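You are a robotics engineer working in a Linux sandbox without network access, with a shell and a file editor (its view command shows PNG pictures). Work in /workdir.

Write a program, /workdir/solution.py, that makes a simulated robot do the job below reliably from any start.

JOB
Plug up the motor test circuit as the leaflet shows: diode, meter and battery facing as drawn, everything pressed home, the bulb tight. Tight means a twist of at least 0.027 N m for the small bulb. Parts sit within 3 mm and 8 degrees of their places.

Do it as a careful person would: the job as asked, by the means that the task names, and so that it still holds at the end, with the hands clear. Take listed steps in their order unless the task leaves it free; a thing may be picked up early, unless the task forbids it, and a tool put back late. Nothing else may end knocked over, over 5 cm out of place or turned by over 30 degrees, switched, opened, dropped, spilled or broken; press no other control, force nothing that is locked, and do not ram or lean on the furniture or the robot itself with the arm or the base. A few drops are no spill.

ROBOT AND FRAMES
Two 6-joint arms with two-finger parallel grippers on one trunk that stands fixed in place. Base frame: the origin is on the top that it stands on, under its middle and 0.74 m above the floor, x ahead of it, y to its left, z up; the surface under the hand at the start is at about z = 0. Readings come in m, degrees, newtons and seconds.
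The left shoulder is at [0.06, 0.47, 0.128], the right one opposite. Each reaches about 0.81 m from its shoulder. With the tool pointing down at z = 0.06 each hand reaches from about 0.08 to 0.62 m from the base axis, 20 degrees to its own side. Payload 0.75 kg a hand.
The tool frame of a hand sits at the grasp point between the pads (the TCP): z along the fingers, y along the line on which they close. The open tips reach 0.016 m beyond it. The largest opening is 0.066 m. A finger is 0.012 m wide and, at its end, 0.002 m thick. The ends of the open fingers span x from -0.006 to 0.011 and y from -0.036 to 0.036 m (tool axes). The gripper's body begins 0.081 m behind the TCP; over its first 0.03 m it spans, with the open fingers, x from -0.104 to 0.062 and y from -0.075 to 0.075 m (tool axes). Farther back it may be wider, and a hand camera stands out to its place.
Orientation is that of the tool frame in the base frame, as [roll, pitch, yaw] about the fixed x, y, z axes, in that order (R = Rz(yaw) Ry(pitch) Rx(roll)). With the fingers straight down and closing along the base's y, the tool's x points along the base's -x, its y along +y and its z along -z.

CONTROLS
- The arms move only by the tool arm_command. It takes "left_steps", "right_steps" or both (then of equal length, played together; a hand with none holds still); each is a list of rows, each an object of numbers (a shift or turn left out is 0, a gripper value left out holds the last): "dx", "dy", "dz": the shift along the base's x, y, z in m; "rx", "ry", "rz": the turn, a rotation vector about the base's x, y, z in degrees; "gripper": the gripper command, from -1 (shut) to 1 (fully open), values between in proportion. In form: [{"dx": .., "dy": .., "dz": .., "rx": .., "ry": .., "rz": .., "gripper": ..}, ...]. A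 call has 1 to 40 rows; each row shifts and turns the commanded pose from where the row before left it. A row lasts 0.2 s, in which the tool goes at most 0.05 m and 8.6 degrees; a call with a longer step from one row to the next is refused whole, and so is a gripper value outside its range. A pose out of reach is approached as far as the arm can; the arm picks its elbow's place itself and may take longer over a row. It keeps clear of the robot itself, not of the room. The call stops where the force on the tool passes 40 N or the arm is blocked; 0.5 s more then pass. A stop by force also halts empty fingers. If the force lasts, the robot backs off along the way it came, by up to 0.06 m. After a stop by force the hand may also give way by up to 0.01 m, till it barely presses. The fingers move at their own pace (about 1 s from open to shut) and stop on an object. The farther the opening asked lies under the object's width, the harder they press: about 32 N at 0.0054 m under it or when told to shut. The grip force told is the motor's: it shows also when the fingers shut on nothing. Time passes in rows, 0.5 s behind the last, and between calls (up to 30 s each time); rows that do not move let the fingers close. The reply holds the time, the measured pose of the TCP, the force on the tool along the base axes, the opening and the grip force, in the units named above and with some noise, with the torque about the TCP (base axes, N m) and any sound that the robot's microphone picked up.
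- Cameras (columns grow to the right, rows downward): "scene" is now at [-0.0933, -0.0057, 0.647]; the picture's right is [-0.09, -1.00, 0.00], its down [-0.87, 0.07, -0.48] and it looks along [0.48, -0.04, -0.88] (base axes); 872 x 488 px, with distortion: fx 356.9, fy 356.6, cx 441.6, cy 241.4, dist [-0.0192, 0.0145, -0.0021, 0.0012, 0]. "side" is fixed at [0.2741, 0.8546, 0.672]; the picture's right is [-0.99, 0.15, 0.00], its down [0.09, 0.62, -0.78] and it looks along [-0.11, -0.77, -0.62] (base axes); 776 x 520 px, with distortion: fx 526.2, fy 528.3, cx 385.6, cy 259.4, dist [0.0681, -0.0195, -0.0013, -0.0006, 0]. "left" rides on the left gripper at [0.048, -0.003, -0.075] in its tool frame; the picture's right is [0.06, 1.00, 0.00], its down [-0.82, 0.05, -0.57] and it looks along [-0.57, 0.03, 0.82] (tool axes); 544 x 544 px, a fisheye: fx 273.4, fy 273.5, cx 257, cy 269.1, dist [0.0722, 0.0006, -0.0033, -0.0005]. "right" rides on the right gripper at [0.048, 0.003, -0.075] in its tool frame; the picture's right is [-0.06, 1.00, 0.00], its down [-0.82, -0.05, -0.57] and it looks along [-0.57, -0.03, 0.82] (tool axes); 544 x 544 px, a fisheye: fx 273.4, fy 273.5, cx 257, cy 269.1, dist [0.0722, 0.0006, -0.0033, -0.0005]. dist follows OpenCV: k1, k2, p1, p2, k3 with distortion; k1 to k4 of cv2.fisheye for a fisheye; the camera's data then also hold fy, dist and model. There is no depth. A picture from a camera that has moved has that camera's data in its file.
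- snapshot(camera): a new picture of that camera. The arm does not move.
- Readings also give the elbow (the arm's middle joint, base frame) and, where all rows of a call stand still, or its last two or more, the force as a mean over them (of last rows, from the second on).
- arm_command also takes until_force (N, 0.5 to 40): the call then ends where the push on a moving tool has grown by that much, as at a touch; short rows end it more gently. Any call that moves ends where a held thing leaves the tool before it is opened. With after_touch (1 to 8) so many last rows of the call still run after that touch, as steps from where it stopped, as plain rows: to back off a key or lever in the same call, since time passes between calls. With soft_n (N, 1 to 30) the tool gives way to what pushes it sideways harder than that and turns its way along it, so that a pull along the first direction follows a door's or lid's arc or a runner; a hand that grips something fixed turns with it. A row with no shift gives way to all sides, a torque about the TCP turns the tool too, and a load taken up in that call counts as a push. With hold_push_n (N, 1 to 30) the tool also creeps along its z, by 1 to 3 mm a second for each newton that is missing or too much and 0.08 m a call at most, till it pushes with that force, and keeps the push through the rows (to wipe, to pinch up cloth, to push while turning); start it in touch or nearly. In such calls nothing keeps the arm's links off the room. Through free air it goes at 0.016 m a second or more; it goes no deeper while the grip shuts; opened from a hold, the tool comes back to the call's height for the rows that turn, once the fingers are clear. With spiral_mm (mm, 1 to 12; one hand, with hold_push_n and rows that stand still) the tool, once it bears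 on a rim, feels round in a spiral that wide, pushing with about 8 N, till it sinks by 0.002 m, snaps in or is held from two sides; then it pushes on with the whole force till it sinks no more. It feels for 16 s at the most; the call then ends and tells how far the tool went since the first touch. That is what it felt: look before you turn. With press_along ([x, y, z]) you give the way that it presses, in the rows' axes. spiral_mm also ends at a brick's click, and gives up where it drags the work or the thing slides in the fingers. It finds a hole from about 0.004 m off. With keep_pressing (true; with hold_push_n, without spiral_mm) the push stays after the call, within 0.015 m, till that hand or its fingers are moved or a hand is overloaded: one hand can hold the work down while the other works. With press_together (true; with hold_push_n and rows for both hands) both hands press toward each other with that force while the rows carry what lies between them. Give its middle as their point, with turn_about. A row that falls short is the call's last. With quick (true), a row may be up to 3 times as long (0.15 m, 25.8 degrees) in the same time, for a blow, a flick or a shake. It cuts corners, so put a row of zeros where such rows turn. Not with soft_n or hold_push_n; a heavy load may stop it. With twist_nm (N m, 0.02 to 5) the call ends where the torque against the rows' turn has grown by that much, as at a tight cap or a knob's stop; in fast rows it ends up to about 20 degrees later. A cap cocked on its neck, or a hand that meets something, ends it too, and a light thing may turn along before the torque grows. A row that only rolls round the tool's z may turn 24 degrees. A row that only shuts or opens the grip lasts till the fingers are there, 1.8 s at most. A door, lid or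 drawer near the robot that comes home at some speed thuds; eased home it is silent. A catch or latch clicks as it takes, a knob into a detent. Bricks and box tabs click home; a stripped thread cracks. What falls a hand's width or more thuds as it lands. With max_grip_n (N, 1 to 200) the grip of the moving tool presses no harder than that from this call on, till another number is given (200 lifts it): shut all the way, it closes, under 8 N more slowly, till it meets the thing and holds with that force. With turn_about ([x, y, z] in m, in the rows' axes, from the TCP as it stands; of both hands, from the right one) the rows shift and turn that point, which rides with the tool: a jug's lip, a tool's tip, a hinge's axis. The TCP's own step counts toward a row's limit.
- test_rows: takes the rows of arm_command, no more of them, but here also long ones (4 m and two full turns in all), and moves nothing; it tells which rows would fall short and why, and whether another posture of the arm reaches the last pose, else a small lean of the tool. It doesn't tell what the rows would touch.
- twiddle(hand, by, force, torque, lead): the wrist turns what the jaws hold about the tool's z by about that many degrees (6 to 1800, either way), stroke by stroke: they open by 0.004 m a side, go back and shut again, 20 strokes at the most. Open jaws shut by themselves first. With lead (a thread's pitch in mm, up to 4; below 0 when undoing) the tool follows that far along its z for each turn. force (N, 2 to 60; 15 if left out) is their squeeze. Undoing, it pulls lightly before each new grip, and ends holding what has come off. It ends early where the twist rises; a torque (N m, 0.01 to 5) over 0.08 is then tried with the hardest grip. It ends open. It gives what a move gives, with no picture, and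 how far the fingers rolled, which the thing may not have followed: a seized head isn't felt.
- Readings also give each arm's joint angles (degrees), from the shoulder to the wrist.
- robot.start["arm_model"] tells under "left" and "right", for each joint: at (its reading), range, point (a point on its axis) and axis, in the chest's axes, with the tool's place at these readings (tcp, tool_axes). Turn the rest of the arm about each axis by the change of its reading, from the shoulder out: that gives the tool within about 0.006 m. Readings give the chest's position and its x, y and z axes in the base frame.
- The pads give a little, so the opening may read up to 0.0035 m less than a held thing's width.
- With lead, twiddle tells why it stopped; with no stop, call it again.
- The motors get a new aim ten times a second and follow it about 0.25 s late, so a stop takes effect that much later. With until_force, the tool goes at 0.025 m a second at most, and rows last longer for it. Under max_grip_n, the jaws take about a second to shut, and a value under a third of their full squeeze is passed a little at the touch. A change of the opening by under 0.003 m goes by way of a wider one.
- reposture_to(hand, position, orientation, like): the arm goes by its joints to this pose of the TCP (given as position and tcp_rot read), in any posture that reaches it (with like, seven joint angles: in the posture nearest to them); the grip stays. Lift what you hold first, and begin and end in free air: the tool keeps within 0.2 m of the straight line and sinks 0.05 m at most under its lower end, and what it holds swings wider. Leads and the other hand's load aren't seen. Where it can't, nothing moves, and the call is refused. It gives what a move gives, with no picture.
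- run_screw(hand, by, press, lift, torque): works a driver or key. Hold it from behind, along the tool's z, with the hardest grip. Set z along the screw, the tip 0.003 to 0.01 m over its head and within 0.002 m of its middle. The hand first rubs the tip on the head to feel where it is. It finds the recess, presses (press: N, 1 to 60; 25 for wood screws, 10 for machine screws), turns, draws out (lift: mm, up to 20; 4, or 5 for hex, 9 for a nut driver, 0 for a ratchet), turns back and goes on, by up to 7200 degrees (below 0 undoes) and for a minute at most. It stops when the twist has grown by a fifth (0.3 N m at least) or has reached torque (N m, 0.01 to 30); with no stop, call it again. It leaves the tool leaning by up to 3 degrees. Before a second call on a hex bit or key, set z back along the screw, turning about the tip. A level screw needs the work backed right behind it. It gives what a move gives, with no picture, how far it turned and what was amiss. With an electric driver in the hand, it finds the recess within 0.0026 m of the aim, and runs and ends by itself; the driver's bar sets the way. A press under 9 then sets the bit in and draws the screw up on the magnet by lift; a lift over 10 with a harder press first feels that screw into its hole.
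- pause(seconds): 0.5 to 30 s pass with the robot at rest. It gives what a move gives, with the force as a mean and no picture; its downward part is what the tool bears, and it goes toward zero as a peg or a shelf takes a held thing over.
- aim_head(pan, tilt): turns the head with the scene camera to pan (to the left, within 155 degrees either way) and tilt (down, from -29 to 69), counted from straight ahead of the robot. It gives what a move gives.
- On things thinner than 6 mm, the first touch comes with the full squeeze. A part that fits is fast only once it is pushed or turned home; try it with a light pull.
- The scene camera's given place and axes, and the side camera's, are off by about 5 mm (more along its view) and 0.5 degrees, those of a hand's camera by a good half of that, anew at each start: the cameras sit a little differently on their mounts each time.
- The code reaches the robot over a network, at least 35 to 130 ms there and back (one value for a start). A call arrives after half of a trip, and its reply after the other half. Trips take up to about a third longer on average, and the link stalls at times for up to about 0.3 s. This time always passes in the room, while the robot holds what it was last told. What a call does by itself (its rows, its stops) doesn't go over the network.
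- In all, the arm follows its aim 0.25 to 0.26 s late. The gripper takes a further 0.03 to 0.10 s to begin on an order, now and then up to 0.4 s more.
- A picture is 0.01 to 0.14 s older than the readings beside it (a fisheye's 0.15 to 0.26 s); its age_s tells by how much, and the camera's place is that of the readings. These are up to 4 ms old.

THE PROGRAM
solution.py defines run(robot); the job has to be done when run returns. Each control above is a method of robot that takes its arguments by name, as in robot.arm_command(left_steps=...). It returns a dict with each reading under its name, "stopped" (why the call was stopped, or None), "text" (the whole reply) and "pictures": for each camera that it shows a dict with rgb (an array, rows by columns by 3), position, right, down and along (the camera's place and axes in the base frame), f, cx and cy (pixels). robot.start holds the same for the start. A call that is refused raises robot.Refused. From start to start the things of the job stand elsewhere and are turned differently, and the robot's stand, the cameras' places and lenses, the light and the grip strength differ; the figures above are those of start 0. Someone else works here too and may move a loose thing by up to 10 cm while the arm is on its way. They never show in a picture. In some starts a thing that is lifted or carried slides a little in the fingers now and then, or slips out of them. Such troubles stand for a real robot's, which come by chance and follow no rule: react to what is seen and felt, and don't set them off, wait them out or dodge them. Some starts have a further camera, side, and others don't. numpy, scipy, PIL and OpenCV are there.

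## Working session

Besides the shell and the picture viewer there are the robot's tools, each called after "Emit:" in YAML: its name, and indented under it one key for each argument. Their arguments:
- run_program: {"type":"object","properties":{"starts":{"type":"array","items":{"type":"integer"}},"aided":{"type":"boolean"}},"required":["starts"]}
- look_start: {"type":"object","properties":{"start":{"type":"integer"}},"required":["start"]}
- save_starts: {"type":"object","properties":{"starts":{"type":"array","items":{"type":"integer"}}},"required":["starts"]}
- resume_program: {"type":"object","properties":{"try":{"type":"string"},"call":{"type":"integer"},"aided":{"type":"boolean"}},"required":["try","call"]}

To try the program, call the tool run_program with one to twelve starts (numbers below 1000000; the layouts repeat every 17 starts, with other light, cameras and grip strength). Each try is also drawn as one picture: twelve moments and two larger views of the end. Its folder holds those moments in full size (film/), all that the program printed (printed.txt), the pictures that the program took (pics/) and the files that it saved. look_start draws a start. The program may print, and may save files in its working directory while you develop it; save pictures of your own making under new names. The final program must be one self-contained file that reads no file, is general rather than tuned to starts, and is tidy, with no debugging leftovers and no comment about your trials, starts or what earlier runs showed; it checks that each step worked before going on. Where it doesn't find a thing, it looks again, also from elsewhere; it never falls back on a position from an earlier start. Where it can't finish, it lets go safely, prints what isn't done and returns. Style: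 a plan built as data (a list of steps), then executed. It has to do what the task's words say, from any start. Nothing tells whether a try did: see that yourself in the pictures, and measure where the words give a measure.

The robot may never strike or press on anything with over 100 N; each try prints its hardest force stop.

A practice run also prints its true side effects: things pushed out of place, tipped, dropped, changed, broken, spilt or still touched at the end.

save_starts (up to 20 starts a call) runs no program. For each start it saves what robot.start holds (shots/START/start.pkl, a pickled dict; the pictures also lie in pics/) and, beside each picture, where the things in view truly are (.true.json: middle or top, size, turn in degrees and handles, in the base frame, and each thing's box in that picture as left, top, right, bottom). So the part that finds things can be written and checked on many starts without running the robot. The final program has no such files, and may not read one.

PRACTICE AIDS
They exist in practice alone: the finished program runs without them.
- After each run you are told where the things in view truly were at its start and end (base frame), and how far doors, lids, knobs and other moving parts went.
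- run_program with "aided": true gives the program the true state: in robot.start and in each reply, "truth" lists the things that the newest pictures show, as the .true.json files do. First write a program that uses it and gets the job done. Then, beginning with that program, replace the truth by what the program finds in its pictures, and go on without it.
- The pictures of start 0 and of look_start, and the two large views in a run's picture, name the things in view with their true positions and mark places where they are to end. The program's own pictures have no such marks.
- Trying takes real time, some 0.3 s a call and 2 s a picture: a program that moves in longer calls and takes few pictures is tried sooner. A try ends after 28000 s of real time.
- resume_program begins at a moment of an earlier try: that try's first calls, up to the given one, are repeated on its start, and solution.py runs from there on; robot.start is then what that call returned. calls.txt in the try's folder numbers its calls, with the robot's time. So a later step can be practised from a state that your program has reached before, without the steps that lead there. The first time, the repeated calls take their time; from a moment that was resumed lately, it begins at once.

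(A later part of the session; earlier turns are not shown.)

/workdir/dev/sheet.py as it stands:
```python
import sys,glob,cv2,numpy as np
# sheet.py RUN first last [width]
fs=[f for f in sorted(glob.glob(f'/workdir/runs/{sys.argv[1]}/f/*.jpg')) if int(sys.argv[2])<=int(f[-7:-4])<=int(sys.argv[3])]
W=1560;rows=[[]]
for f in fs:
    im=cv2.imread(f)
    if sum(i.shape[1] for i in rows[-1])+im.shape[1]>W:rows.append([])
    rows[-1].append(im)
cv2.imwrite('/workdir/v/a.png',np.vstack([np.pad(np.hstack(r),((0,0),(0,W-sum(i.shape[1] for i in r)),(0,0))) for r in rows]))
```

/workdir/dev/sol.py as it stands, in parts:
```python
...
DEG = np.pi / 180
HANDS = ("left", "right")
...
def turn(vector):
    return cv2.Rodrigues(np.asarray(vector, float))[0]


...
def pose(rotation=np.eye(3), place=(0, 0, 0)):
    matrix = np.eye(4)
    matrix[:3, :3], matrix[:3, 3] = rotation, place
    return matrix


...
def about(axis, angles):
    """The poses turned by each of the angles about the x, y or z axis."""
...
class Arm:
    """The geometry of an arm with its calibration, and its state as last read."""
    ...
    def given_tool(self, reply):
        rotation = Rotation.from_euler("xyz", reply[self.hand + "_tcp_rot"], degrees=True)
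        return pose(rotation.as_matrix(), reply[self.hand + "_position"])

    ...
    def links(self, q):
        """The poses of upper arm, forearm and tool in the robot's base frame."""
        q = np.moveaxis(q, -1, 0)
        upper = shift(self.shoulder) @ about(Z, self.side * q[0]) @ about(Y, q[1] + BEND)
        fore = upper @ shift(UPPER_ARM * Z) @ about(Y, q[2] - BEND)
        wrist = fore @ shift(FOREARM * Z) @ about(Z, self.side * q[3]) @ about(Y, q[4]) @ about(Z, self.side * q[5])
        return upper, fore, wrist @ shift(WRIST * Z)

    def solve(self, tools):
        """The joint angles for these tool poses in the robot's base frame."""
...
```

```bash
cd /workdir; cut -c1-190 runs/010_start1/trace.txt | sed -n '48,111p' | grep -v '^ *File\|^    '; echo; cut -c1-190 runs/010_start2/trace.txt | sed -n '48,123p'| grep -v '^ *File\|^    '
```

```text
 49  78.2   follow right 4 q [-10. -14. 131.  17.  46. -46.] err [3.5 2.  3.5] [-0.6 -0.4 -0.7]
 50  78.2  search #1 diode at [  99.  -415.3   24.6] tilt 1 score [384, 384, 239, 237] share 0.95 cpu 1.5
 50  78.2  route diode 307 335 cost 0.1 r/w36/l0/c0.1+0.0/g6.5 r/w36/l0/c0.1+0.0/g6.5
 51  83.8   follow right 2 q [  -1.   -1.  121.    5.   56. -110.] err [-0.4 -0.8 -0.7] [1.1 1.  0.2]
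 52  84.8   grip right 49.0 -> 49.0 0.0 moved [-0.1 -0.   0.1] [-0.5 -0.6 -1.3]
 53  84.8  refit #2 diode moved [-0.6 -0.1 -0.3] [-0.4 -0.7 -0.2] score 376 share 0.96 len 217
 54  86.8   glide right 31 err [ 0.1  0.7 -1.5] [-0.   0.2  0.1] dq [0.15, 0.29, -0.02, -0.06, -0.12, 0.04]
 55  87.6   glide right 7 err [-0.3  0.7  0.8] [ 0.  -0.2  0.1] dq [0.12, -0.24, 0.12, -0.0, -0.05, 0.01]
 56  88.3   glide right 5 err [-0.2 -0.3 -0.4] [ 0.  -0.2 -0. ] dq [-0.08, -0.07, 0.2, 0.06, -0.29, -0.08]
 57  89.8   grip right 0.0 -> 34.8 32.5 moved [-0.  -0.   0.1] [-0.3 -0.1 -0.8]
 58  91.8   glide right 45 err [-1.8 -0.6 -0.5] [ 0.1  0.3 -0.3] dq [-0.18, -0.05, 0.17, 0.14, 0.23, 0.0]
 59  96.1   follow right 3 q [53. 27. 77.  3. 74. 53.] err [ 3.4  0.1 -4.1] [-2.4  1.4 -0.2]
 60  97.0   grip left 66.0 -> 66.0 0.0 moved [-0.  -0.   0.1] [-0.3 -0.  -0.3]
 61 101.0   follow right 2 q [-11. -26. 103.   5.  99. -11.] err [ 1.7  1.1 10.4] [ 1.7 -0.4  0.3]
 62 107.1   follow left 2 q [ 86.  50.  55. -50.  78. -82.] err [ -1.4   2.9 -12.8] [1.1 0.8 0.2]
 63 107.1   registered 0 [0. 0. 0.]
 64 107.1   registered 16 [-0.8 -3.   1.8]
 64 107.1  refit #3 diode moved [-1.3  0.1  0. ] [-1.   1.8 -1. ] score 357 share 0.96 len 179
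 64 107.1  refit #4 diode moved [-1.3  0.1  0. ] [-1.   1.8 -1. ] score 179 share 0.96 len 89
 64 107.1  own-two at tips [ 0. -0.  0.] [-0. -0.  0.]  two vs goal [ -64.5 -408.3  220.8] [ 0.3  1.6 -0.8]
 66 118.4   glide right 463 err [ -2.6  -5.  -12.7] [-1.9  0.3 -0.3] dq [0.3, 0.91, 1.06, -0.97, -0.22, 0.89]
 67 119.6   glide right 10 err [-0.5  1.8 -1.8] [-0.1  0.7  0.3] dq [-0.06, 0.63, -0.68, 0.62, 0.51, -0.56]
 68 120.4   glide right 2 err [2.7 1.6 2.4] [ 0.5 -0.7 -0.1] dq [-0.04, -0.14, -0.23, -0.32, -0.43, 0.19]
 69 120.4   registered 8 [-0.4  0.9  0.5]
 70 120.4   registered 15 [-0.6 -2.4  0.1]
 70 120.4  refit #5 diode moved [ 0.2 -0.  -0.3] [-0.2  0.2 -0.2] score 381 share 0.97 len 178
 70 120.4  refit #6 diode moved [-0.1 -0.   0.2] [ 1.  -0.4  0.4] score 399 share 0.97 len 191
 70 120.4  own-two at tips [ 0.  -0.5 -0.5] [-1.2  0.6 -0.7]  two vs goal [2.8 3.  6.9] [ 1.6 -0.9  0.3]
 71 121.6   glide right 6 err [-1.3  0.7  1.8] [ 0.   0.1 -0.2] dq [0.14, -0.13, -0.16, 0.1, 0.34, 0.29]
 72 125.1    ! arm_command stopped in row 1 (right hand): it sank and bears again, or is held from two sides; the commanded pose is now the measured one ['the right tool went since the first
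 72 125.1  spiral off [0. 0. 0.] [-0.4  0.1  4.7] [ 0.9 -0.4 -0.7] [1.3 1.4 0.7]
 73 126.7  after [-0.4  0.1  4.7] [ 0.9 -0.4 -0.7] [1.9 1.7 0.7]
 74 126.7   registered 13 [-0.6 -2.4  0. ]
 75 127.8   grip right 49.0 -> 48.9 0.2 moved [-0.1 -2.9 -0.2] [ 0.1  0.  -0. ]
 76 129.6   glide right 45 err [ 0.1 -0.7 -5.9] [-0.5  0.3  0.1] dq [-0.05, 0.59, 0.21, -0.03, -0.23, -0.14]
 77 129.6   registered 12 [-0.3  0.3 -0.8]
 78 129.6   registered 13 [-0.6 -2.5  0.1]
 78 129.6  refit #8 diode moved [-0.3 -0.6  5.3] [ 1.9 -0.  -0.4] score 469 share 0.97 len 225
 79 131.9   glide left 64 err [-0.3 -4.2 -3.1] [ 0.1 -0.   0.1] dq [0.04, 1.5, -2.18, 0.05, 0.64, -0.47]
 79 131.9 ===== meter cpu 8 wall 178
 80 132.8   grip left 66.0 -> 66.0 0.0 moved [ 0.  -0.1  0.5] [0.1 0.2 0.4]
 81 136.0   follow left 2 q [  38.    0.  110.  -13.   80. -137.] err [ 0.1 -2.5 18.9] [-1.1 -0.   1.7]
 83 138.4   follow left 1 q [  15.  -18.  133.   15.   52. -142.] err [-0.2 -0.7  1.5] [-0.1 -0.7 -0.2]
 84 138.4  search #9 meter at [ 42.1 391.3  25.9] tilt 1 score [631, 631, 631, 631] share 0.98 cpu 1.5
 84 138.4  route meter 360 401 cost 0.1 l/w46/l0/c0.1+0.0/g6.5 l/w46/l0/c0.1+0.0/g6.5
 85 146.9   follow left 2 q [ 25.  -3. 123.  -0.  61.  68.] err [-0.6 -1.1 -2. ] [ 0.7  1.5 -0. ]
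 86 147.8   grip left 59.0 -> 59.0 0.0 moved [-0.4  0.4 -0.8] [0.  0.  0.2]
 87 147.8  refit #10 meter moved [ 0.1 -0.   0. ] [ 0.1 -0.4  0. ] score 182 share 0.67 len 280
 88 149.9   glide left 30 err [-1.  -0.1 -0.8] [0.4 0.1 0. ] dq [0.33, 0.12, 0.04, -0.44, 0.15, 0.64]
 89 151.2   glide left 7 err [-1.2  0.1 -0.7] [-0.4  0.2 -0.1] dq [-0.21, -0.12, 0.32, 0.57, -0.24, -0.62]
 90 151.9   glide left 4 err [-1.1  0.8 -0. ] [ 0.2 -0.  -0.1] dq [0.05, -0.18, 0.24, -0.19, 0.0, 0.11]
 91 153.3   grip left 0.0 -> 0.0 25.9 moved [ 0.3  0.1 -0.3] [-0.2 -0.1  0.5]
 91 153.3 SETBACK the fingers missed the meter
 91 153.3 Traceback (most recent call last):
sol.Setback: the fingers missed the meter


 49  79.6   follow right 3 q [103. -30. 144. -18.  72. 108.] err [-0.5  1.7  0.5] [-0.3 -0.4  0.3]
 50  79.6  search #1 link at [-192.6 -257.1    6.9] tilt 90 score [322, 321, 319, 268] share 0.85 cpu 1.2
 50  79.6  route link 51 830 cost 3.2 r/w32/l14/c0.4+0.3/g6.5 l/w14/l52/c0.1+0.0/g5.0 l/w14/l0/c0.1+0.0/g6.5
 51  87.7   follow right 4 q [ 87. -13. 140.  -7.  69. -28.] err [ 1.8 -1.5 -0.5] [-1.1  0.6 -0.3]
 52  88.9   grip right 45.0 -> 45.1 0.1 moved [-0.   0.   0.1] [-0.2 -0.8 -1.3]
 53  88.9  refit #2 link moved [1.6 1.5 0.5] [0.3 1.2 0.3] score 273 share 0.82 len 166
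 54  91.0   glide right 30 err [-1.9 -1.6 -1. ] [-0.6 -0.1  0.4] dq [0.7, 0.29, 0.11, -0.09, 0.24, 0.4]
 55  92.3   glide right 7 err [-1.   0.8 -0.4] [ 0.3 -0.1 -0.1] dq [0.3, -0.01, 0.07, 0.02, -0.3, 0.47]
 56  93.1   glide right 4 err [ 0.  -1.  -0.3] [-0.1 -0.1 -0.2] dq [-0.01, -0.05, 0.16, -0.03, -0.03, 0.22]
 57  94.1   grip right 0.0 -> 31.0 33.5 moved [-0.   0.   0.1] [ 0.4  0.1 -0.3]
 58  96.1   glide right 45 err [-0.3 -2.6 -0.6] [ 0.   0.1 -0.1] dq [-0.1, -0.47, 0.53, 0.12, -0.09, -0.06]
 59 102.2   follow right 2 q [47. 12. 97. 54. 73. 82.] err [ 0.1  3.1 -9. ] [-2.1  0.8  0.3]
 60 107.2   follow left 1 q [ 83.   2. 108. -50.  30. -27.] err [  0.1  -0.4 -10.7] [ 1.4 -0.  -0.1]
 61 108.6   grip left 24.0 -> 24.2 0.1 moved [-0.6 -0.6 -0.1] [0.2 0.2 0.1]
 63 108.6  refit #3 link moved [-0.4  1.   0.1] [-1.4  0.  -0.3] score 153 share 0.94 len 124
 63 108.6  refit #4 link moved [2.1 0.9 1.7] [-0.7 -0.2  0.2] score 166 share 0.94 len 128
 64 110.8   glide left 21 err [-3.8  0.5 -6.4] [ 0.6  0.4 -0.4] dq [0.35, 0.26, 0.54, 0.18, -0.14, 0.06]
 65 110.8  refit #5 link moved [1.6 0.3 1.8] [-0.7 -0.3  0.2] score 152 share 0.93 len 130
 66 112.4   glide left 13 err [0.1 0.4 0.3] [-0.4  0.  -0.1] dq [-0.1, -0.17, 0.38, -0.86, -0.56, 0.98]
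 67 113.7   glide left 7 err [-0.2  0.6 -1.5] [ 0.3 -0.2  0.3] dq [0.2, 0.11, 0.11, -0.83, 0.44, 0.86]
 68 114.5   glide left 3 err [-0.2 -0.1  1. ] [-0.1  0.   0. ] dq [0.01, -0.08, -0.05, 0.13, 0.01, -0.08]
 69 115.5   grip left 0.0 -> 13.0 32.9 moved [ 1.1 -0.2 -3. ] [ 2.6 -1.1 -0.1]
 70 117.4   grip right 42.0 -> 42.0 0.2 moved [ 0.1 -0.8  0.5] [ 0.3 -0.1  0.1]
 71 119.4   glide right 65 err [-0.6  1.3 -1. ] [0.1 0.5 0.2] dq [0.08, 0.38, -0.12, 0.36, 0.2, 0.01]
 72 126.6   follow left 2 q [ 61.  28.  75.  -2.  81. 151.] err [-1.6 -0.8  7.5] [1.8 2.7 0.6]
 73 128.0   grip right 66.0 -> 66.0 0.0 moved [-0.4  0.6 -1.6] [-0.   0.   0.4]
 74 130.9   follow right 3 q [ 51.  15. 114.  72.  30.  79.] err [ 0.  -1.2  2.6] [-0.8 -1.6  0.2]
 75 130.9   registered 6 [1.5 1.9 0.2]
 76 130.9   registered 12 [ 2.1 -0.2  0. ]
 76 130.9  refit #6 link moved [-0.2 -0.2 -1.1] [ 1.8 -1.6  0.3] score 184 share 0.99 len 92
 76 130.9  refit #7 link moved [-0.1  0.2 -1.4] [-0.9 -1.7  0.4] score 171 share 0.97 len 102
 76 130.9  own-two at tips [-0.1  0.8  0.3] [ 2.7  0.1 -0. ]  two vs goal [-1.8  0.4 29.9] [1.  1.3 1. ]
 77 132.8   glide left 18 err [ 0.5  1.6 -4.1] [0.5 0.5 0.1] dq [-0.22, 0.5, -0.0, 0.16, 0.2, -0.13]
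 78 133.6   glide left 2 err [ 0.3  0.6 -0.2] [-0.3 -0.2  0.2] dq [-0.04, -0.29, 0.52, -0.06, -0.58, 0.16]
 79 134.5   glide left 3 err [0.  0.8 2.3] [-0.2 -0.  -0.2] dq [-0.08, -0.39, 0.18, 0.06, 0.04, -0.29]
 80 134.5   registered 3 [2.5 1.8 1.4]
 81 134.5   registered 9 [ 2.  -0.3 -0.1]
 81 134.5  refit #8 link moved [ 0.1  0.1 -0.2] [ 0.1 -0.2 -0.2] score 181 share 0.94 len 95
 81 134.5  refit #9 link moved [-0.   0.5 -1. ] [-2.5 -0.1 -0.3] score 165 share 0.95 len 101
 81 134.5  own-two at tips [0.2 0.7 0.8] [ 2.6 -0.2  0.1]  two vs goal [ 0.1 -2.4  6.3] [-2.6 -0.2 -0.3]
 82 135.8   glide left 6 err [-0.2  0.3  1. ] [-0.1  0.2 -0.2] dq [-0.1, -0.12, -0.0, 0.26, 0.15, -0.38]
 83 146.3    ! arm_command stopped in row 1 (left hand): it sank and bears again, or is held from two sides; the commanded pose is now the measured one ['the left tool went since the first t
 83 146.3  spiral off [0. 0. 0.] [2.4 1.4 2.4] [-0.6  0.6  0. ] [-2.7  5.1  0.2]
 84 147.9  after [2.4 1.4 2.4] [-0.6  0.6  0. ] [-3.2  4.4 -0.8]
 85 147.9   registered 8 [ 1.5  0.3 -0.2]
 86 149.1   grip left 27.0 -> 26.9 0.1 moved [-0.1  0.3  0.1] [ 1.1 -0.9 -0.2]
 87 150.8   glide left 45 err [ 0.9 -0.1 -4. ] [0.4 0.2 0.1] dq [-0.07, 0.64, -0.26, -0.04, 0.1, 0.02]
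 88 150.8   registered 9 [ 1.1  2.2 -0.3]
 89 150.8   registered 12 [ 1.6  0.3 -0.1]
 89 150.8  refit #11 link moved [ 0.5 -0.4  1.6] [ 0.2  0.4 -0.5] score 272 share 0.98 len 148
 90 153.2   glide right 64 err [0.6 0.8 2.6] [0.1 0.  0. ] dq [-0.04, -0.07, -0.42, -0.42, 0.33, 0.57]
 90 153.2 ===== fuse cpu 8 wall 213
 91 154.7   grip left 66.0 -> 65.8 0.1 moved [0.5 0.7 1.4] [ 0.1 -0.4  0.5]
 92 157.6   follow left 1 q [ 12.  -4. 116.   8.  80. 128.] err [ 1.3 -1.1 13.7] [-0.9 -1.1  0.3]
 94 160.1   follow left 1 q [ 32. -27. 141. -14.  52. 127.] err [-0.7  1.9  1.5] [-0.8 -0.1  0.1]
 95 160.1  search #12 fuse at [ 16.4 416.8  24.8] tilt 0 score [349, 345, 345, 345] share 0.92 cpu 1.5
 95 160.1  route fuse 257 1012 cost 0.1 l/w36/l0/c0.1+0.0/g6.5 l/w36/l0/c0.1+0.0/g6.5
 96 165.1   follow left 2 q [ 24.  -9. 130.  -4.  59.  82.] err [-0.5  2.1 -2. ] [ 0.2  0.2 -0.5]
 97 166.3   grip left 49.0 -> 48.7 0.0 moved [-0.2 -0.  -0.9] [-0.   0.   0.2]
 98 166.3  refit #13 fuse moved [0.3 0.9 0.3] [-0.2 -0.9 -0.1] score 360 share 0.95 len 246
 99 168.3   glide left 30 err [ 0.9  1.2 -0.7] [ 0.1  0.2 -0.2] dq [-0.31, 0.28, -0.16, 0.0, 0.09, -0.46]
100 169.5   glide left 7 err [-0.5  0.1  0.8] [0.1 0.2 0. ] dq [0.07, -0.05, -0.14, -0.07, 0.44, 0.13]
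101 170.3   glide left 5 err [-0.7 -0.1  0.1] [-0.2 -0.3  0.1] dq [0.03, -0.31, 0.36, 0.1, -0.38, 0.03]
102 171.7   grip left 0.0 -> 0.0 25.7 moved [-0.5  0.  -1. ] [-0.   0.   0.2]
102 171.7 SETBACK the fingers missed the fuse
102 171.7 Traceback (most recent call last):
sol.Setback: the fingers missed the fuse
```

```bash
cd /workdir; ls runs/010_start2 runs/010_start2/film; python3 dev/sheet.py 010_start1 9 10; cp v/a.png v/b.png; python3 dev/sheet.py 010_start2 8 13; grep -h "spiral\|sank" runs/010_start*/trace.txt | cut -c1-520; tail -5 runs/010_start2/printed.txt | cut -c1-300
```

```text
runs/010_start2:
calls.pkl
calls.txt
d
f
film
film.png
pics
printed.txt
solution.py
trace.txt

runs/010_start2/film:
00_0s.png
01_7s.png
02_21s.png
03_41s.png
04_54s.png
05_68s.png
06_80s.png
07_93s.png
08_109s.png
09_134s.png
10_155s.png
11_172s.png
 85 146.7    ! arm_command stopped in row 1 (right hand): it sank and bears again, or is held from two sides; the commanded pose is now the measured one ['the right tool went since the first touch: [0.0, 0.0001, -0.0075]', 'heard: snap', 'stopped in row 1 (right hand): it sank and bears again, or is held from two sides; the commanded pose is now the measured one']
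 85 146.7  spiral off [0. 0. 0.] [-0.3  0.5  1.6] [-0.3 -0.1  0.1] [3.4 7.4 4.7]
132 240.5    ! arm_command stopped in row 1 (left hand): it sank and bears again, or is held from two sides; the commanded pose is now the measured one ['the left tool went since the first touch: [-0.0005, 0.0001, -0.0127]', 'heard: snap', 'stopped in row 1 (left hand): it sank and bears again, or is held from two sides; the commanded pose is now the measured one']
132 240.5  spiral off [1.5 0.  0. ] [-2.2  1.3 -3.3] [-3.4 -1.7  0.4] [-1.7  0.8  0.9]
 72 125.1    ! arm_command stopped in row 1 (right hand): it sank and bears again, or is held from two sides; the commanded pose is now the measured one ['the right tool went since the first touch: [0.0, -0.0001, -0.0062]', 'stopped in row 1 (right hand): it sank and bears again, or is held from two sides; the commanded pose is now the measured one']
 72 125.1  spiral off [0. 0. 0.] [-0.4  0.1  4.7] [ 0.9 -0.4 -0.7] [1.3 1.4 0.7]
 83 146.3    ! arm_command stopped in row 1 (left hand): it sank and bears again, or is held from two sides; the commanded pose is now the measured one ['the left tool went since the first touch: [0.0026, 0.0014, -0.0134]', 'heard: snap', 'stopped in row 1 (left hand): it sank and bears again, or is held from two sides; the commanded pose is now the measured one']
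 83 146.3  spiral off [0. 0. 0.] [2.4 1.4 2.4] [-0.6  0.6  0. ] [-2.7  5.1  0.2]
  File "/workdir/dev/sol.py", line 1585, in shut_on
    raise Setback(f"the fingers missed the {part.kind.name}")
sol.Setback: the fingers missed the fuse

cpu 11.148638731 wall 235.60939359664917
```

View /workdir/v/a.png

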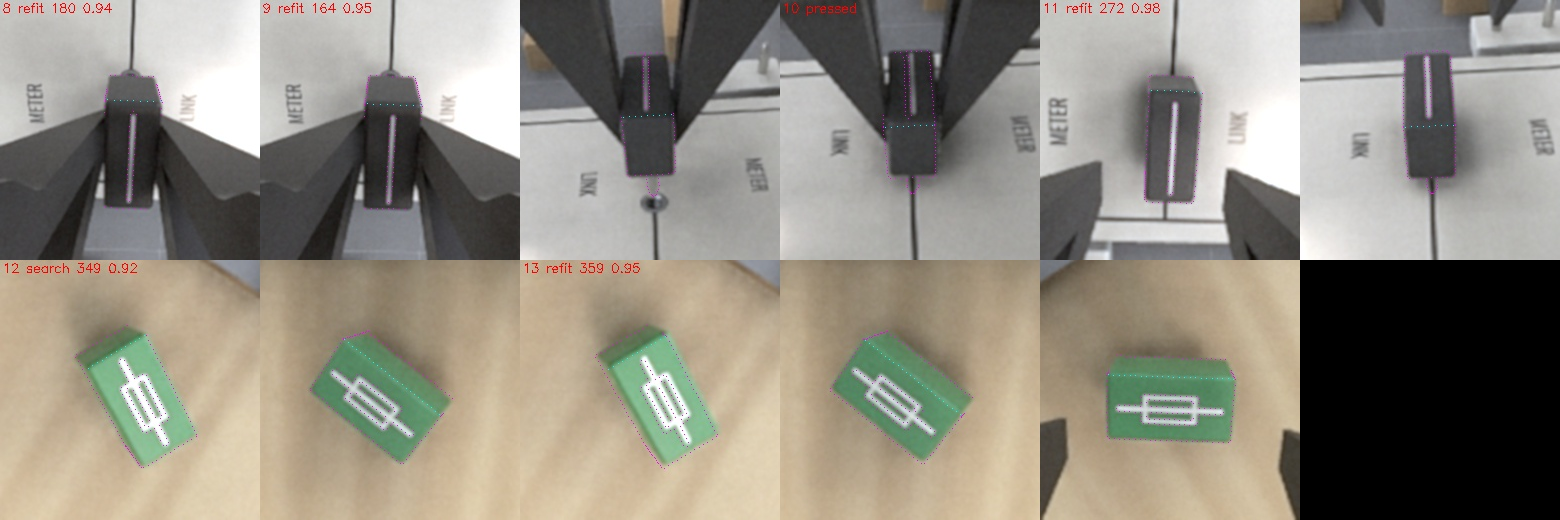

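View /workdir/v/b.png

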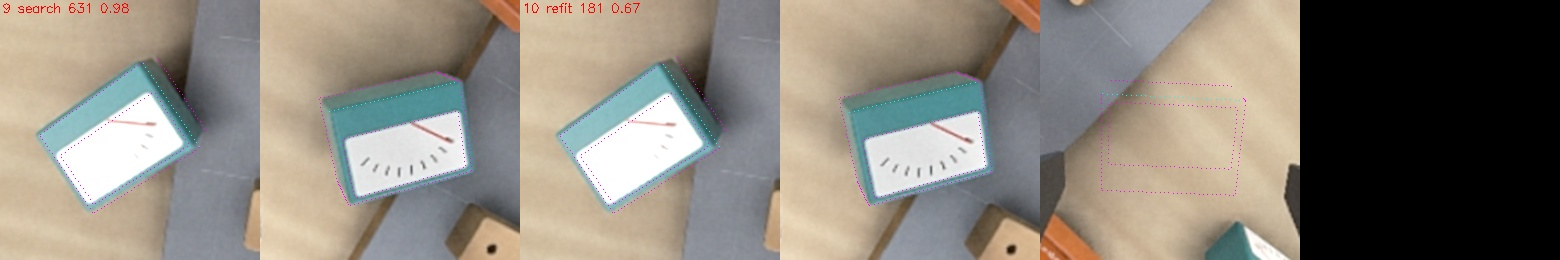

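```bash
cd /workdir/dev; cat > sag.py <<'E'
import sys,pickle,numpy as np
from sol import *
np.set_printoptions(suppress=True,linewidth=200,precision=2)
def load(run,k):
    st=pickle.load(open(f'/workdir/shots/{k}/start.pkl','rb'));f=open(f'/workdir/runs/{run}_start{k}/calls.pkl','rb');calls=[]
    while True:
        try:calls.append(pickle.load(f))
        except EOFError:break
    out={}
    for hand in HANDS:
        arm=Arm(hand,st);cmd=arm.given_tool(st);rows=[];last=arm.q
        for c,a,r in calls:
            steps=a.get(hand+'_steps',[]);path=[arm.solve(cmd)]
            for s in steps:
                cmd=pose(turn(np.array([s.get(x,0) for x in('rx','ry','rz')])*DEG)@cmd[:3,:3],cmd[:3,3]+[s.get(x,0) for x in('dx','dy','dz')]);path.append(arm.solve(cmd))
            q=arm.solve(arm.given_tool(r))
            if r['stopped'] and steps:cmd=arm.given_tool(r);rows.append(None)
            elif len(path)>1 and np.abs(path[-1]-path[0]).max()>1e-5:rows.append((q,last,np.array(path),r[hand+'_opening'],r[hand+'_grasp_force']))
            last=q
        out[hand]=rows
    return out
if __name__=='__main__':
  o=load('010',0)
  for r in o['right']:
    if r is None:print('stop');continue
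    q,last,path,op,gf=r;d=np.sign(path[-1]-path[-2])
    print(np.degrees(q).round().astype(int),'e',' '.join('%5.2f%s'%(x,'+' if s>0 else '-') for x,s in zip(np.degrees(path[-1]-q),d)),' dq',np.degrees(q-last).round(1),len(path))
E
python3 sag.py
```

```text
[ -9 -27 105   1 102  -9] e  0.94- -1.12-  1.49+ -0.89+ -0.66+  0.84-  dq [-50.  -34.8  25.2   0.9   8.8 -50. ] 11
[52 28 65  0 89 52] e  0.20+  0.82+ -1.07- -0.20-  0.03-  0.34+  dq [ 61.4  55.7 -40.4  -1.1 -13.5  61.6] 15
[ 57  26  73   3  82 -25] e  0.61+ -1.85-  0.35+ -0.77+ -0.72-  0.28-  dq [  4.6  -2.8   8.2   2.7  -6.4 -77.1] 14
[ 56  32  62   2  87 -96] e  0.13- -0.88+  1.55- -0.68- -2.46+ -0.08-  dq [ -0.3   6.5 -10.8  -0.7   4.5 -70.9] 13
[ 49   9 107  55  36 -79] e  0.22- -1.69-  0.80+  0.56+ -1.81- -0.22+  dq [ -7.6 -23.4  45.   53.  -50.7  16.6] 14
[ 66  16  90 -28  75  39] e  0.35+  1.11+ -0.77- -0.79-  0.18+  1.38+  dq [ 17.5   7.2 -17.  -82.8  38.4 118.3] 15
[ 43  39  52  17 107  45] e -0.19-  1.10+ -1.66-  0.39+  0.89+  0.02+  dq [-23.3  23.  -37.9  45.4  32.1   6.1] 12
[31 13 84  2 83 29] e -0.04- -1.44-  0.30+ -0.51- -0.34- -0.17-  dq [-11.8 -26.1  31.9 -15.9 -24.1 -16.2] 8
[10  2 99  1 79  8] e  0.52- -1.15-  0.43+ -0.82- -0.48-  0.80-  dq [-21.1 -11.2  14.8  -0.2  -3.9 -21. ] 8
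[ 29 -25 124   0  79  28] e  0.67+ -0.10-  0.99+ -0.44- -0.67+  0.99+  dq [ 19.1 -26.6  25.4  -1.    0.5  19.7] 8
[ 58  -2 105   1  78  57] e  0.16+  1.29+ -0.86-  0.30+ -0.35-  0.13+  dq [ 29.2  23.3 -19.1   0.6  -1.5  29.3] 8
[ -9 -26 104   2 102 -10] e  0.60- -1.06-  1.09+ -0.73- -0.83+  0.61-  dq [-67.1 -24.7  -0.6   0.7  23.9 -67.4] 12
[37 15 76 51 74 11] e  0.35+  0.92+ -1.26- -0.05+  0.16- -0.02+  dq [ 46.3  41.5 -28.   49.3 -27.8  21.5] 15
[41 16 75 50 71 12] e  0.22+  0.90+ -1.40- -0.47-  0.47- -0.13+  dq [ 3.4  1.3 -1.1 -0.7 -3.1  0.5] 6
[42 17 75 50 70 12] e  0.16+  0.73+ -0.44+  0.16+  0.08- -0.79-  dq [ 1.3  1.  -0.1  0.1 -1.3 -0.2] 5
[43 18 75 51 68 11] e  0.16+  0.57+  0.05+  0.28+  0.01- -0.66-  dq [ 0.6  0.5  0.1  0.2 -1.2 -0.4] 4
[43 18 75 51 68 11] e  0.09+  0.58+ -0.15+  0.29+  0.33- -0.35+  dq [ 0.3  0.1  0.7  0.1 -0.8  0.3] 2
[ 63  29  73   2  78 -30] e  0.53+  0.44+  0.66+ -1.21+ -0.97-  0.44-  dq [ 19.5  11.4  -2.5 -49.   10.5 -41.6] 18
[ -8 -27 104   0 101 -10] e  0.94+ -1.04-  1.60+ -0.95+ -1.23-  1.25+  dq [-70.6 -55.8  30.7  -2.   23.3  20.5] 21
[ 55   9  99   1  72 -14] e  0.72+  0.83+ -0.38- -1.03+ -1.06-  0.72-  dq [ 63.6  35.8  -5.    1.2 -29.4  -4. ] 41
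[ 63  30  78   2  72 -29] e  0.64+  0.95+ -1.13- -1.06+ -0.20+  0.64-  dq [  7.   21.  -21.7   0.4   0.6 -14.9] 15
[ 63  30  76   1  72 -28] e  0.55+ -1.53- -0.35- -1.16- -1.07-  0.93+  dq [ 0.3  0.1 -1.4 -0.7  0.   0.3] 4
[ 63  30  77   1  71 -28] e  0.21- -1.86-  0.30+ -0.77+ -0.81-  0.30-  dq [ 0.  -0.1  0.9  0.3 -1.2  0. ] 2
[ 63  31  75   0  75 -28] e  0.49+  0.48+ -0.21- -1.35- -0.81+  0.78+  dq [ 0.4  1.  -1.7 -1.2  3.4  0.7] 2
stop
[ 64  31  71   0  80 -27] e  0.11+ -1.89-  0.01- -0.07+  0.03+ -0.03-  dq [ 0.1 -1.3 -5.4 -0.1  7.5  0.1] 6
[ 18  16  94 -22  78 -68] e  0.00+  1.03+  1.24+ -1.28- -0.95-  1.51+  dq [-45.5 -14.4  23.6 -21.8  -2.3 -40.3] 18
[ -10   14   98   19   72 -107] e  0.04+  0.54+  1.21+ -1.00+ -1.89- -0.02-  dq [-27.8  -2.7   4.3  41.1  -6.1 -39.2] 12
[  2   6 116  -2  44  -1] e -0.80+  1.40+  0.57+  1.51- -0.83- -1.68+  dq [ 11.8  -8.1  17.9 -20.5 -28.1 105.6] 16
[  1  10 119   1  35  -4] e -0.88-  1.51+  0.06+  1.46+ -0.31- -1.94-  dq [-0.8  4.   2.5  3.2 -8.6 -2.5] 7
[  1  11 119   1  34  -3] e -0.58+  1.48+ -0.82-  1.02- -0.50- -1.34+  dq [ 0.   1.3  0.  -0.7 -0.7  0.5] 4
[  1  12 118   1  34  -3] e -0.54+  1.53+ -0.79-  1.09- -0.60- -1.37+  dq [ 0.1  0.6 -0.5 -0.1 -0.7  0.2] 2
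[  2   7 115   0  42  -2] e -0.69- -0.75- -0.55-  1.22- -0.22+ -1.55+  dq [ 0.2 -4.8 -3.4 -0.3  8.4  0.4] 8
[ 42  24 100 108  81  44] e  0.27+  1.11+  1.68+  2.42+  1.83+ -3.03-  dq [ 40.6  17.1 -15.2 107.6  39.5  46.1] 25
[ 34  24 104 103  90  43] e -0.16- -1.22-  1.98+  1.57-  1.29+ -3.12-  dq [-8.4 -0.5  3.7 -4.8  8.1 -1. ] 8
[ 41   8 130 115  31 131] e  0.90+  0.91+  1.48+  5.34+ -0.26+ -5.20-  dq [  7.  -15.6  25.9  11.3 -58.5  89.2] 20
[ 37  -4 133  96  32 151] e  0.42- -1.00-  2.06+  4.82- -0.79+ -5.09+  dq [ -3.8 -12.2   2.1 -19.    0.2  19.3] 8
```

```bash
cd /workdir/dev; cat > sag2.py <<'E'
from sag import *
def segs(run,k):
    st=pickle.load(open(f'/workdir/shots/{k}/start.pkl','rb'));o=load(run,k);out=[]
    for hand in HANDS:
        arm=Arm(hand,st);cur=[]
        for r in o[hand]+[None]:
            if r is None:
                if len(cur)>5:out.append((arm,cur))
                cur=[]
            else:cur.append(r)
    return out
D=[s for k in(0,1,2) for s in segs('010',k)]
def feats(arm,q):
    up,fo,to=arm.links(q)
    # gravity levers
    ax=up[:3,1];el=fo[:3,3];wr=to[:3,3]-WRIST*to[:3,2];h=to[:3,3]-.12*to[:3,2]
    mom=lambda p,o,a:np.cross(p-o,-Z)@a
    a4=fo[:3,2]*arm.side;a5=(fo@about(Z,arm.side*q[3]))[:3,1]
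    return mom(h,arm.shoulder,ax)+.8*mom(el,arm.shoulder,ax),mom(h,el,ax),mom(h,wr,a4),mom(h,wr,a5)
def model(p,verbose=False):
    f=p[:6]*DEG;g=p[6:10];res=[];S=[]
    for i,(arm,rows) in enumerate(D):
        o=p[12+6*i:18+6*i]
        for q,last,path,op,gf in rows:
            T=arm.links(path)[2].copy();T[:,:3,3]+=o[:3]*MM;T[:,:3,:3]=T[:,:3,:3]@turn(o[3:]*DEG);c=arm.solve(T)
            m=feats(arm,q);sag=np.array([0,g[0]*m[0],g[1]*m[1],g[2]*m[2],g[3]*m[3],0])*DEG
            ff=f+np.array([0,p[10]*abs(m[0]),p[11]*abs(m[1]),0,0,0])*DEG
            x=last.copy()
            for cc in c[1:]:x=np.clip(x,cc+sag-ff,cc+sag+ff)
            res.append(np.degrees(q-x));S.append((i,np.degrees(q),np.degrees(c[-1]-q),np.sign(c[-1]-c[-2]),np.degrees(q-last),len(path),m))
    return (np.array(res),S) if verbose else np.r_[np.ravel(res),p[12:]*.01]
if __name__=='__main__':
    p0=np.r_[.1,1,.22,.18,.22,.22,np.zeros(6+6*len(D))]
    r=least_squares(model,p0,loss='soft_l1',f_scale=.1,max_nfev=12);p=r.x;print(p[:12]);print(p[12:].reshape(-1,6));res,S=model(p,True);print(res.std(0),np.median(np.abs(res),0))
    pickle.dump((res,S),open('/tmp/sag.pkl','wb'))
    for e,s in zip(res,S):
        if s[0] in(0,1):print(s[0],s[1].round().astype(int),' '.join('%5.2f%s'%(x,'+' if d>0 else '-') for x,d in zip(s[2],s[3])),'res',e,s[5])
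E
time python3 sag2.py
```

```text
[ 0.17  0.73  0.59  0.14  0.25  0.26  2.27  1.25  5.29  0.28  0.66 -0.34]
[[-1.2   1.66 11.55  1.26 -0.69  0.02]
 [-0.68 -0.68  8.13 -0.79 -0.71 -0.03]
 [ 1.86  2.31  9.98  0.45 -1.3   0.21]
 [-1.14  1.19 11.    1.03 -0.85 -0.27]
 [-0.59 -1.82  8.06 -1.01 -0.75  0.07]
 [-0.92  0.42  7.5   0.74 -0.76  0.06]
 [ 0.39 -2.03  9.62  0.43  1.07 -0.01]
 [-0.82 -1.24  8.68 -0.94 -0.85  0.08]]
[0.16 0.2  0.28 0.27 0.36 0.3 ] [0.08 0.11 0.16 0.12 0.16 0.18]
0 [-10 -26 104   1 103 -10] -0.02- -1.38-  0.02+  0.10+ -0.23-  0.17- res [-0.16  0.22  0.1   0.05 -0.02 -0.43] 15
0 [53 30 63  0 89 53]  0.27+ -0.42+ -0.89- -0.32- -0.10-  0.34+ res [-0.1   0.09  0.03  0.18 -0.15 -0.08] 15
0 [ 57  25  73   1  80 -24]  0.24+ -2.74-  0.01+  0.29+ -0.11-  0.09- res [-0.06  0.18  0.1  -0.14 -0.15 -0.35] 14
0 [ 57  31  63   1  84 -94]  0.08+ -0.02+ -1.52-  0.20-  0.90+ -0.36- res [-0.08 -0.32  0.65 -0.34 -0.64  0.1 ] 13
0 [ 50   8 108  55  33 -79]  0.03- -2.52- -0.21+ -0.47+ -0.07-  1.17+ res [-0.2   0.32  0.29  0.78 -0.19 -0.91] 14
0 [ 68  16  90 -29  73  41]  0.27+ -0.50+ -0.67- -0.41-  0.20+  0.45+ res [-0.1   0.35 -0.19  0.08  0.05 -0.19] 16
0 [ 44  37  55  16 103  46] -0.02- -0.63+ -0.73-  0.28+  0.26+  0.44+ res [-0.15  0.25 -0.11 -0.02 -0.   -0.18] 12
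0 [33 11 87  0 79 31] -0.02- -2.37- -0.35+ -0.18-  0.20- -0.02- res [-0.16  0.15  0.46  0.04 -0.46 -0.24] 8
0 [ 11   0 100   0  76  10]  0.10- -2.27-  0.03+ -0.09+  0.02- -0.08- res [-0.27  0.34  0.08  0.02 -0.28 -0.18] 7
0 [ 32 -26 126  -1  77  31]  0.00+ -1.56- -0.22+ -0.10-  0.40+  0.18+ res [ 0.17  0.37  0.32 -0.05 -0.15  0.08] 8
0 [ 60  -2 105  -1  74  59]  0.47+ -0.20+ -1.00-  0.07+  0.03-  0.31+ res [-0.3   0.31  0.15  0.06 -0.29 -0.05] 8
0 [ -9 -27 105   1  98 -10]  0.18- -1.35- -0.99-  0.02+  0.80+  0.01- res [-0.35  0.18  0.13  0.12 -0.55 -0.27] 12
0 [31 17 94 15 59 24]  0.22+ -0.47+ -0.69-  0.24+ -0.10-  0.20+ res [-0.04  0.3  -0.17 -0.01 -0.16  0.06] 13
0 [ 43  42  50  -7 102  70]  0.22+ -0.53+ -0.93- -0.29-  0.26+  0.34+ res [-0.05  0.1   0.09  0.1   0.   -0.08] 11
0 [ 36  15 100   9  49 -28]  0.00+ -0.21+ -0.42+  0.37+  0.44- -0.32- res [-0.16  0.07  0.54 -0.18 -0.7   0.05] 17
0 [ 37  19 102   7  42 -27]  0.26+ -0.35+  0.01+ -0.00- -0.08-  0.17+ res [-0.08  0.18  0.13 -0.11 -0.18  0.09] 7
0 [ 38  20 102   7  40 -26]  0.09+ -0.21+ -0.20+  0.42+  0.20- -0.27+ res [ 0.09  0.03  0.35 -0.25 -0.47  0.53] 4
0 [ 37  21 102   8  40 -27] -0.12- -0.30+ -0.83-  0.33+  0.02- -0.38- res [-0.05  0.12 -0.01 -0.16 -0.03  0.12] 2
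0 [ 37  17  99   6  47 -26]  0.03- -2.61- -1.10-  0.11-  0.36+  0.32+ res [-0.08  0.25  0.24 -0.22 -0.11 -0.06] 8
0 [ 57   5  93  21  29 -29]  0.04+ -2.14- -1.37-  0.47+ -0.05- -0.29- res [ 0.13 -0.09  0.45 -0.25 -0.22  0.03] 11
0 [ 55  -5  97  21  35 -29] -0.22- -2.11- -0.45+ -0.04-  0.48+  0.10+ res [ 0.05  0.15  0.46 -0.02 -0.24 -0.2 ] 8
0 [  93   22  124 -103   59 -127]  0.08+ -0.12+ -0.22+  0.16-  0.52+ -0.48+ res [ 0.09  0.04  0.49 -0.5  -0.25  0.75] 37
0 [  99   14  127  -95   62 -134]  0.21+ -1.56- -0.36+  0.49+  0.69+ -1.12- res [-0.04 -0.49  0.59 -0.59 -0.42  0.86] 7
0 [ 84  -9 115 -73  33 -21] -0.44- -1.84- -0.19- -1.33+ -1.14-  1.22+ res [ 0.27  0.03 -0.71  1.25  0.88 -0.96] 25
0 [ 80  -6 116 -87  27  -8] -0.20-  0.20+  0.30+ -1.66- -0.46-  1.17+ res [ 0.03 -0.12 -0.26  1.34  0.21 -0.91] 6
0 [ 79  -3 115 -89  26  -5] -0.29- -0.02+ -0.68- -0.66- -0.52-  0.11+ res [ 0.12  0.06 -0.22  0.35  0.27  0.15] 5
0 [ 78  -2 114 -89  26  -6] -0.20-  0.15+ -0.96- -0.11+ -0.51- -0.41- res [ 0.03 -0.12  0.05  0.08  0.26  0.15] 4
0 [ 78  -1 112 -88  26  -7] -0.24- -0.02+ -0.44- -1.27- -0.61-  0.99+ res [ 0.06  0.04 -0.46  0.96  0.36 -0.83] 2
0 [ 54  48  43  10  77 142] -0.03+ -2.52- -0.94+  0.05+  0.64- -0.37- res [-0.14 -0.43  1.02  0.16 -0.9   0.11] 36
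0 [ -9 -24  99   0 103 -10]  0.12- -1.78-  0.66+ -0.23- -0.35+ -0.37- res [-0.3   0.56 -0.54  0.09  0.6   0.11] 21
0 [ 45  14  87   8  73 102]  0.47+ -0.01+ -0.55- -0.18+ -0.47-  0.21+ res [-0.3  -0.13 -0.31  0.37  0.21  0.05] 41
0 [ 55  51  39   7  79 143]  0.32+  0.08+ -0.71- -0.07- -0.05+  0.06+ res [-0.15 -0.64 -0.16 -0.03  0.3   0.2 ] 22
0 [ 55  50  41   7  75 142]  0.12- -2.89-  0.28+  0.06+ -0.38- -0.49- res [-0.04 -0.18 -0.2   0.13  0.12  0.23] 4
0 [ 55  49  42   7  75 142]  0.08- -3.02-  0.41+ -0.15- -0.50- -0.33- res [ 0.03 -0.04 -0.33  0.06  0.24  0.07] 2
0 [ 55  48  45   8  73 142]  0.04- -3.05-  0.49+  0.03+ -0.59- -0.17- res [-0.1   0.01 -0.41  0.17  0.33 -0.09] 2
1 [ -9 -27 105   1 102  -9] -0.15- -1.26-  0.01+  0.04+  0.39+ -0.08- res [-0.02  0.1   0.11  0.1  -0.14 -0.18] 11
1 [52 28 65  0 89 52]  0.25+ -0.36+ -0.69- -0.28- -0.24-  0.36+ res [-0.07  0.04 -0.17  0.14 -0.02 -0.1 ] 15
1 [ 57  26  73   3  82 -25]  0.21+ -2.47- -0.20+  0.26+  0.14- -0.25- res [-0.03 -0.09  0.31 -0.11 -0.4  -0.02] 14
1 [ 56  32  62   2  87 -96] -0.10- -0.52+ -0.61- -0.05-  0.21+ -0.33- res [-0.08  0.16 -0.24 -0.08  0.04  0.07] 13
1 [ 49   9 107  55  36 -79] -0.27- -2.23-  0.21+  0.85+ -0.15- -0.25+ res [ 0.09  0.03 -0.13 -0.53 -0.11  0.51] 14
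1 [ 66  16  90 -28  75  39]  0.27+ -0.15+ -0.57- -0.50-  0.03+  0.72+ res [-0.1   0.01 -0.28  0.18  0.23 -0.46] 15
1 [ 43  39  52  17 107  45] -0.25- -0.23+ -1.04-  0.49+  0.51+  0.18+ res [ 0.08 -0.17  0.2  -0.23 -0.25  0.09] 12
1 [31 13 84  2 83 29] -0.24- -2.44-  0.16+ -0.15- -0.21- -0.43- res [ 0.07  0.18 -0.05  0.02 -0.05  0.17] 8
1 [10  2 99  1 79  8]  0.05- -2.06- -0.02+ -0.11-  0.06-  0.18- res [-0.22  0.1   0.13 -0.02 -0.32 -0.44] 8
1 [ 29 -25 124   0  79  28]  0.28+ -1.25-  0.29+ -0.06-  0.17+  0.51+ res [-0.11  0.03 -0.18 -0.07  0.09 -0.25] 8
1 [ 58  -2 105   1  78  57]  0.30+  0.10+ -1.06-  0.12+ -0.02-  0.31+ res [-0.12  0.01  0.21  0.03 -0.23 -0.05] 8
1 [ -9 -26 104   2 102 -10] -0.49- -1.19- -0.38-  0.23+  0.24+ -0.28- res [ 0.32  0.02 -0.47 -0.08  0.02  0.02] 12
1 [37 15 76 51 74 11]  0.23+  0.12+ -1.22-  0.46+ -0.13-  0.31+ res [-0.06 -0.3   0.34 -0.01 -0.13 -0.05] 15
1 [41 16 75 50 71 12]  0.12+  0.10+ -1.33-  0.03-  0.16-  0.16+ res [ 0.05 -0.3   0.44  0.14 -0.42  0.1 ] 6
1 [42 17 75 50 70 12]  0.07+ -0.11+ -0.31+  0.66+ -0.26- -0.53- res [ 0.1  -0.11 -0.15 -0.21  0.    0.27] 5
1 [43 18 75 51 68 11]  0.08+ -0.28+  0.21+  0.78+ -0.34- -0.41- res [ 0.09  0.06 -0.14 -0.34  0.08  0.15] 4
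1 [43 18 75 51 68 11]  0.02+ -0.28+  0.03+  0.78+ -0.03- -0.10+ res [ 0.15  0.06  0.04 -0.33 -0.23  0.26] 2
1 [ 63  29  73   2  78 -30]  0.14+ -0.28+  0.30+ -0.16+ -0.09- -0.18- res [ 0.03 -0.03 -0.18  0.04 -0.16 -0.08] 18
1 [ -8 -27 104   0 101 -10] -0.15+ -1.17-  0.11+  0.00+ -0.19-  0.30+ res [-0.02  0.01  0.01 -0.14 -0.06 -0.04] 21
1 [ 55   9  99   1  72 -14]  0.27+ -0.12+ -0.69- -0.04+ -0.30- -0.06- res [-0.1   0.08 -0.16  0.19  0.04 -0.2 ] 41
1 [ 63  30  78   2  72 -29]  0.25+  0.11+ -1.30-  0.02+  0.58+ -0.08- res [-0.08 -0.43  0.45  0.13 -0.32 -0.18] 15
1 [ 63  30  76   1  72 -28]  0.16+ -2.30- -0.65- -0.04- -0.26-  0.17+ res [ 0.01  0.1  -0.2  -0.09  0.03  0.09] 4
1 [ 63  30  77   1  71 -28] -0.18- -2.64-  0.01+  0.35+  0.01- -0.47- res [ 0.04  0.    0.12 -0.2  -0.27  0.21] 2
1 [ 63  31  75   0  75 -28]  0.11+ -0.36+ -0.39- -0.28- -0.06+  0.06+ res [ 0.07  0.03 -0.46  0.14  0.32  0.2 ] 2
real	0m43.678s
user	0m44.901s
sys	0m0.036s
```

```bash
cd /workdir/dev; cat > idle.py <<'E'
import pickle,numpy as np
np.set_printoptions(suppress=True,linewidth=200,precision=1)
f=open('/workdir/runs/010_start1/calls.pkl','rb');calls=[]
while True:
    try:calls.append(pickle.load(f))
    except EOFError:break
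for c,a,r in calls[22:50]:
    print('%.1f'%r['time'],c[:5],[(k[0],len(v)) for k,v in a.items() if k.endswith('steps')],np.array(r['left_position'])*1000,r['left_tcp_rot'],r['left_joint angles'],r['left_force'])
E
python3 idle.py; sed -n '52,56p' ../runs/010_start1/calls.txt | cut -c1-400
```

```text
66.3 arm_c [('r', 7)] [268.7 496.8 286.8] [-178.4, 0.1, -179.9] [-8.8, -26.9, 0.0, 104.6, 1.6, 102.5, -8.4] [3.1, -0.3, 0.0]
68.4 arm_c [('r', 7)] [268.5 496.9 286.7] [-178.4, 0.1, -179.9] [-8.8, -26.9, 0.0, 104.6, 1.6, 102.5, -8.4] [4.9, -0.1, 3.1]
71.2 arm_c [('r', 10)] [268.3 496.9 286.7] [-178.4, 0.1, -179.9] [-8.8, -26.9, 0.0, 104.6, 1.6, 102.5, -8.4] [4.4, 0.7, 1.5]
72.0 arm_c [('r', 1)] [268.3 496.9 286.7] [-178.4, 0.1, -179.9] [-8.8, -26.9, 0.0, 104.6, 1.6, 102.5, -8.4] [4.5, 0.0, 2.0]
74.8 arm_c [('r', 11)] [268.1 497.  286.7] [-178.4, 0.1, -179.9] [-8.8, -27.0, 0.0, 104.7, 1.6, 102.5, -8.4] [4.3, -0.1, 2.1]
78.2 arm_c [('r', 14)] [268.  497.  286.7] [-178.4, 0.2, -179.9] [-8.8, -27.0, 0.0, 104.7, 1.6, 102.5, -8.4] [3.7, -0.3, 0.6]
83.8 arm_c [('r', 14)] [267.6 496.9 286.8] [-178.5, 0.2, -179.9] [-8.8, -27.1, 0.0, 104.7, 1.6, 102.4, -8.4] [2.4, 0.0, 0.7]
84.8 arm_c [('r', 1)] [267.5 496.9 286.9] [-178.5, 0.2, -179.9] [-8.8, -27.1, 0.0, 104.7, 1.6, 102.4, -8.4] [2.4, 0.5, -0.5]
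86.8 arm_c [('r', 6)] [267.5 496.9 286.9] [-178.5, 0.2, -179.9] [-8.8, -27.1, 0.0, 104.7, 1.6, 102.4, -8.4] [3.0, -0.3, 1.2]
87.6 arm_c [('r', 1)] [267.5 496.9 286.9] [-178.5, 0.2, -179.9] [-8.8, -27.1, 0.0, 104.7, 1.6, 102.4, -8.4] [1.9, 0.1, 0.3]
88.3 arm_c [('r', 1)] [267.4 496.9 286.9] [-178.5, 0.2, -179.9] [-8.8, -27.1, 0.0, 104.7, 1.6, 102.4, -8.4] [2.8, 0.3, 0.8]
89.8 arm_c [('r', 1)] [267.4 496.9 287. ] [-178.5, 0.2, -179.9] [-8.8, -27.1, 0.0, 104.7, 1.6, 102.4, -8.4] [3.4, -0.3, 1.1]
91.8 arm_c [('r', 7)] [267.3 496.9 287. ] [-178.5, 0.2, -179.9] [-8.8, -27.1, 0.0, 104.7, 1.6, 102.4, -8.4] [3.5, -1.2, 0.3]
96.1 arm_c [('r', 19)] [267.2 496.9 287.1] [-178.5, 0.3, -179.9] [-8.8, -27.2, 0.0, 104.7, 1.6, 102.4, -8.4] [1.8, -0.1, 1.3]
97.0 arm_c [('l', 1)] [267.2 496.9 287.2] [-178.5, 0.3, -179.9] [-8.9, -27.2, 0.0, 104.7, 1.6, 102.4, -8.4] [2.2, -0.8, 0.8]
101.0 arm_c [('r', 15)] [267.2 496.9 287.3] [-178.5, 0.3, -179.9] [-8.9, -27.2, 0.0, 104.7, 1.6, 102.4, -8.4] [2.2, 0.6, -0.1]
107.1 arm_c [('l', 27)] [250.6 -82.2  65.8] [-178.5, -48.2, -0.8] [85.7, 49.7, 0.0, 55.4, -49.7, 77.7, -82.0] [0.3, -4.9, 4.9]
116.1 arm_c [('r', 40)] [250.4 -81.3  61.9] [-177.9, -48.2, -1.4] [85.7, 49.8, 0.0, 55.8, -49.7, 77.5, -81.9] [-0.4, 2.0, 2.7]
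118.4 arm_c [('r', 9)] [250.3 -81.3  61.4] [-177.9, -48.2, -1.5] [85.8, 49.9, 0.0, 55.9, -49.7, 77.5, -81.9] [0.2, 3.4, 2.1]
119.6 arm_c [('r', 3)] [250.2 -81.5  61.2] [-177.8, -48.2, -1.5] [85.8, 49.9, 0.0, 55.9, -49.7, 77.5, -81.9] [0.3, 4.3, 2.2]
120.4 arm_c [('r', 1)] [250.2 -81.5  61.1] [-177.8, -48.2, -1.5] [85.8, 49.9, 0.0, 55.9, -49.7, 77.5, -81.9] [0.5, 3.5, 2.9]
121.6 arm_c [('r', 1)] [250.1 -81.5  60.9] [-177.8, -48.2, -1.6] [85.8, 49.9, 0.0, 55.9, -49.7, 77.5, -81.9] [0.0, 2.7, 2.5]
125.1 arm_c [('r', 1)] [249.8 -81.3  60.3] [-177.7, -48.2, -1.6] [85.8, 50.0, 0.0, 55.9, -49.8, 77.5, -81.9] [0.0, 6.7, -0.3]
126.7 pause [] [249.9 -81.4  60.5] [-177.7, -48.2, -1.6] [85.8, 50.0, 0.0, 55.8, -49.8, 77.5, -81.9] [0.5, 5.3, 0.1]
127.8 arm_c [('r', 1)] [249.9 -81.5  60.6] [-177.7, -48.2, -1.6] [85.8, 50.0, 0.0, 55.8, -49.8, 77.5, -81.9] [-0.2, 5.9, 0.1]
129.6 arm_c [('r', 6)] [249.9 -81.5  60.7] [-177.8, -48.2, -1.6] [85.8, 50.0, 0.0, 55.8, -49.8, 77.5, -81.9] [1.1, 4.2, -0.3]
131.9 arm_c [('l', 7)] [219.9 -83.9 114.4] [-177.5, -48.2, -1.6] [88.9, 47.4, 0.0, 50.3, -48.5, 85.3, -86.2] [0.7, 2.2, -7.5]
132.8 arm_c [('l', 1)] [219.9 -84.  114.9] [-177.6, -48.2, -1.5] [88.9, 47.4, 0.0, 50.2, -48.5, 85.4, -86.2] [1.1, 1.4, -7.4]
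52 83.8 s arm_command
53 84.8 s arm_command
54 84.8 s snapshot
55 86.8 s arm_command
56 87.6 s arm_command
```

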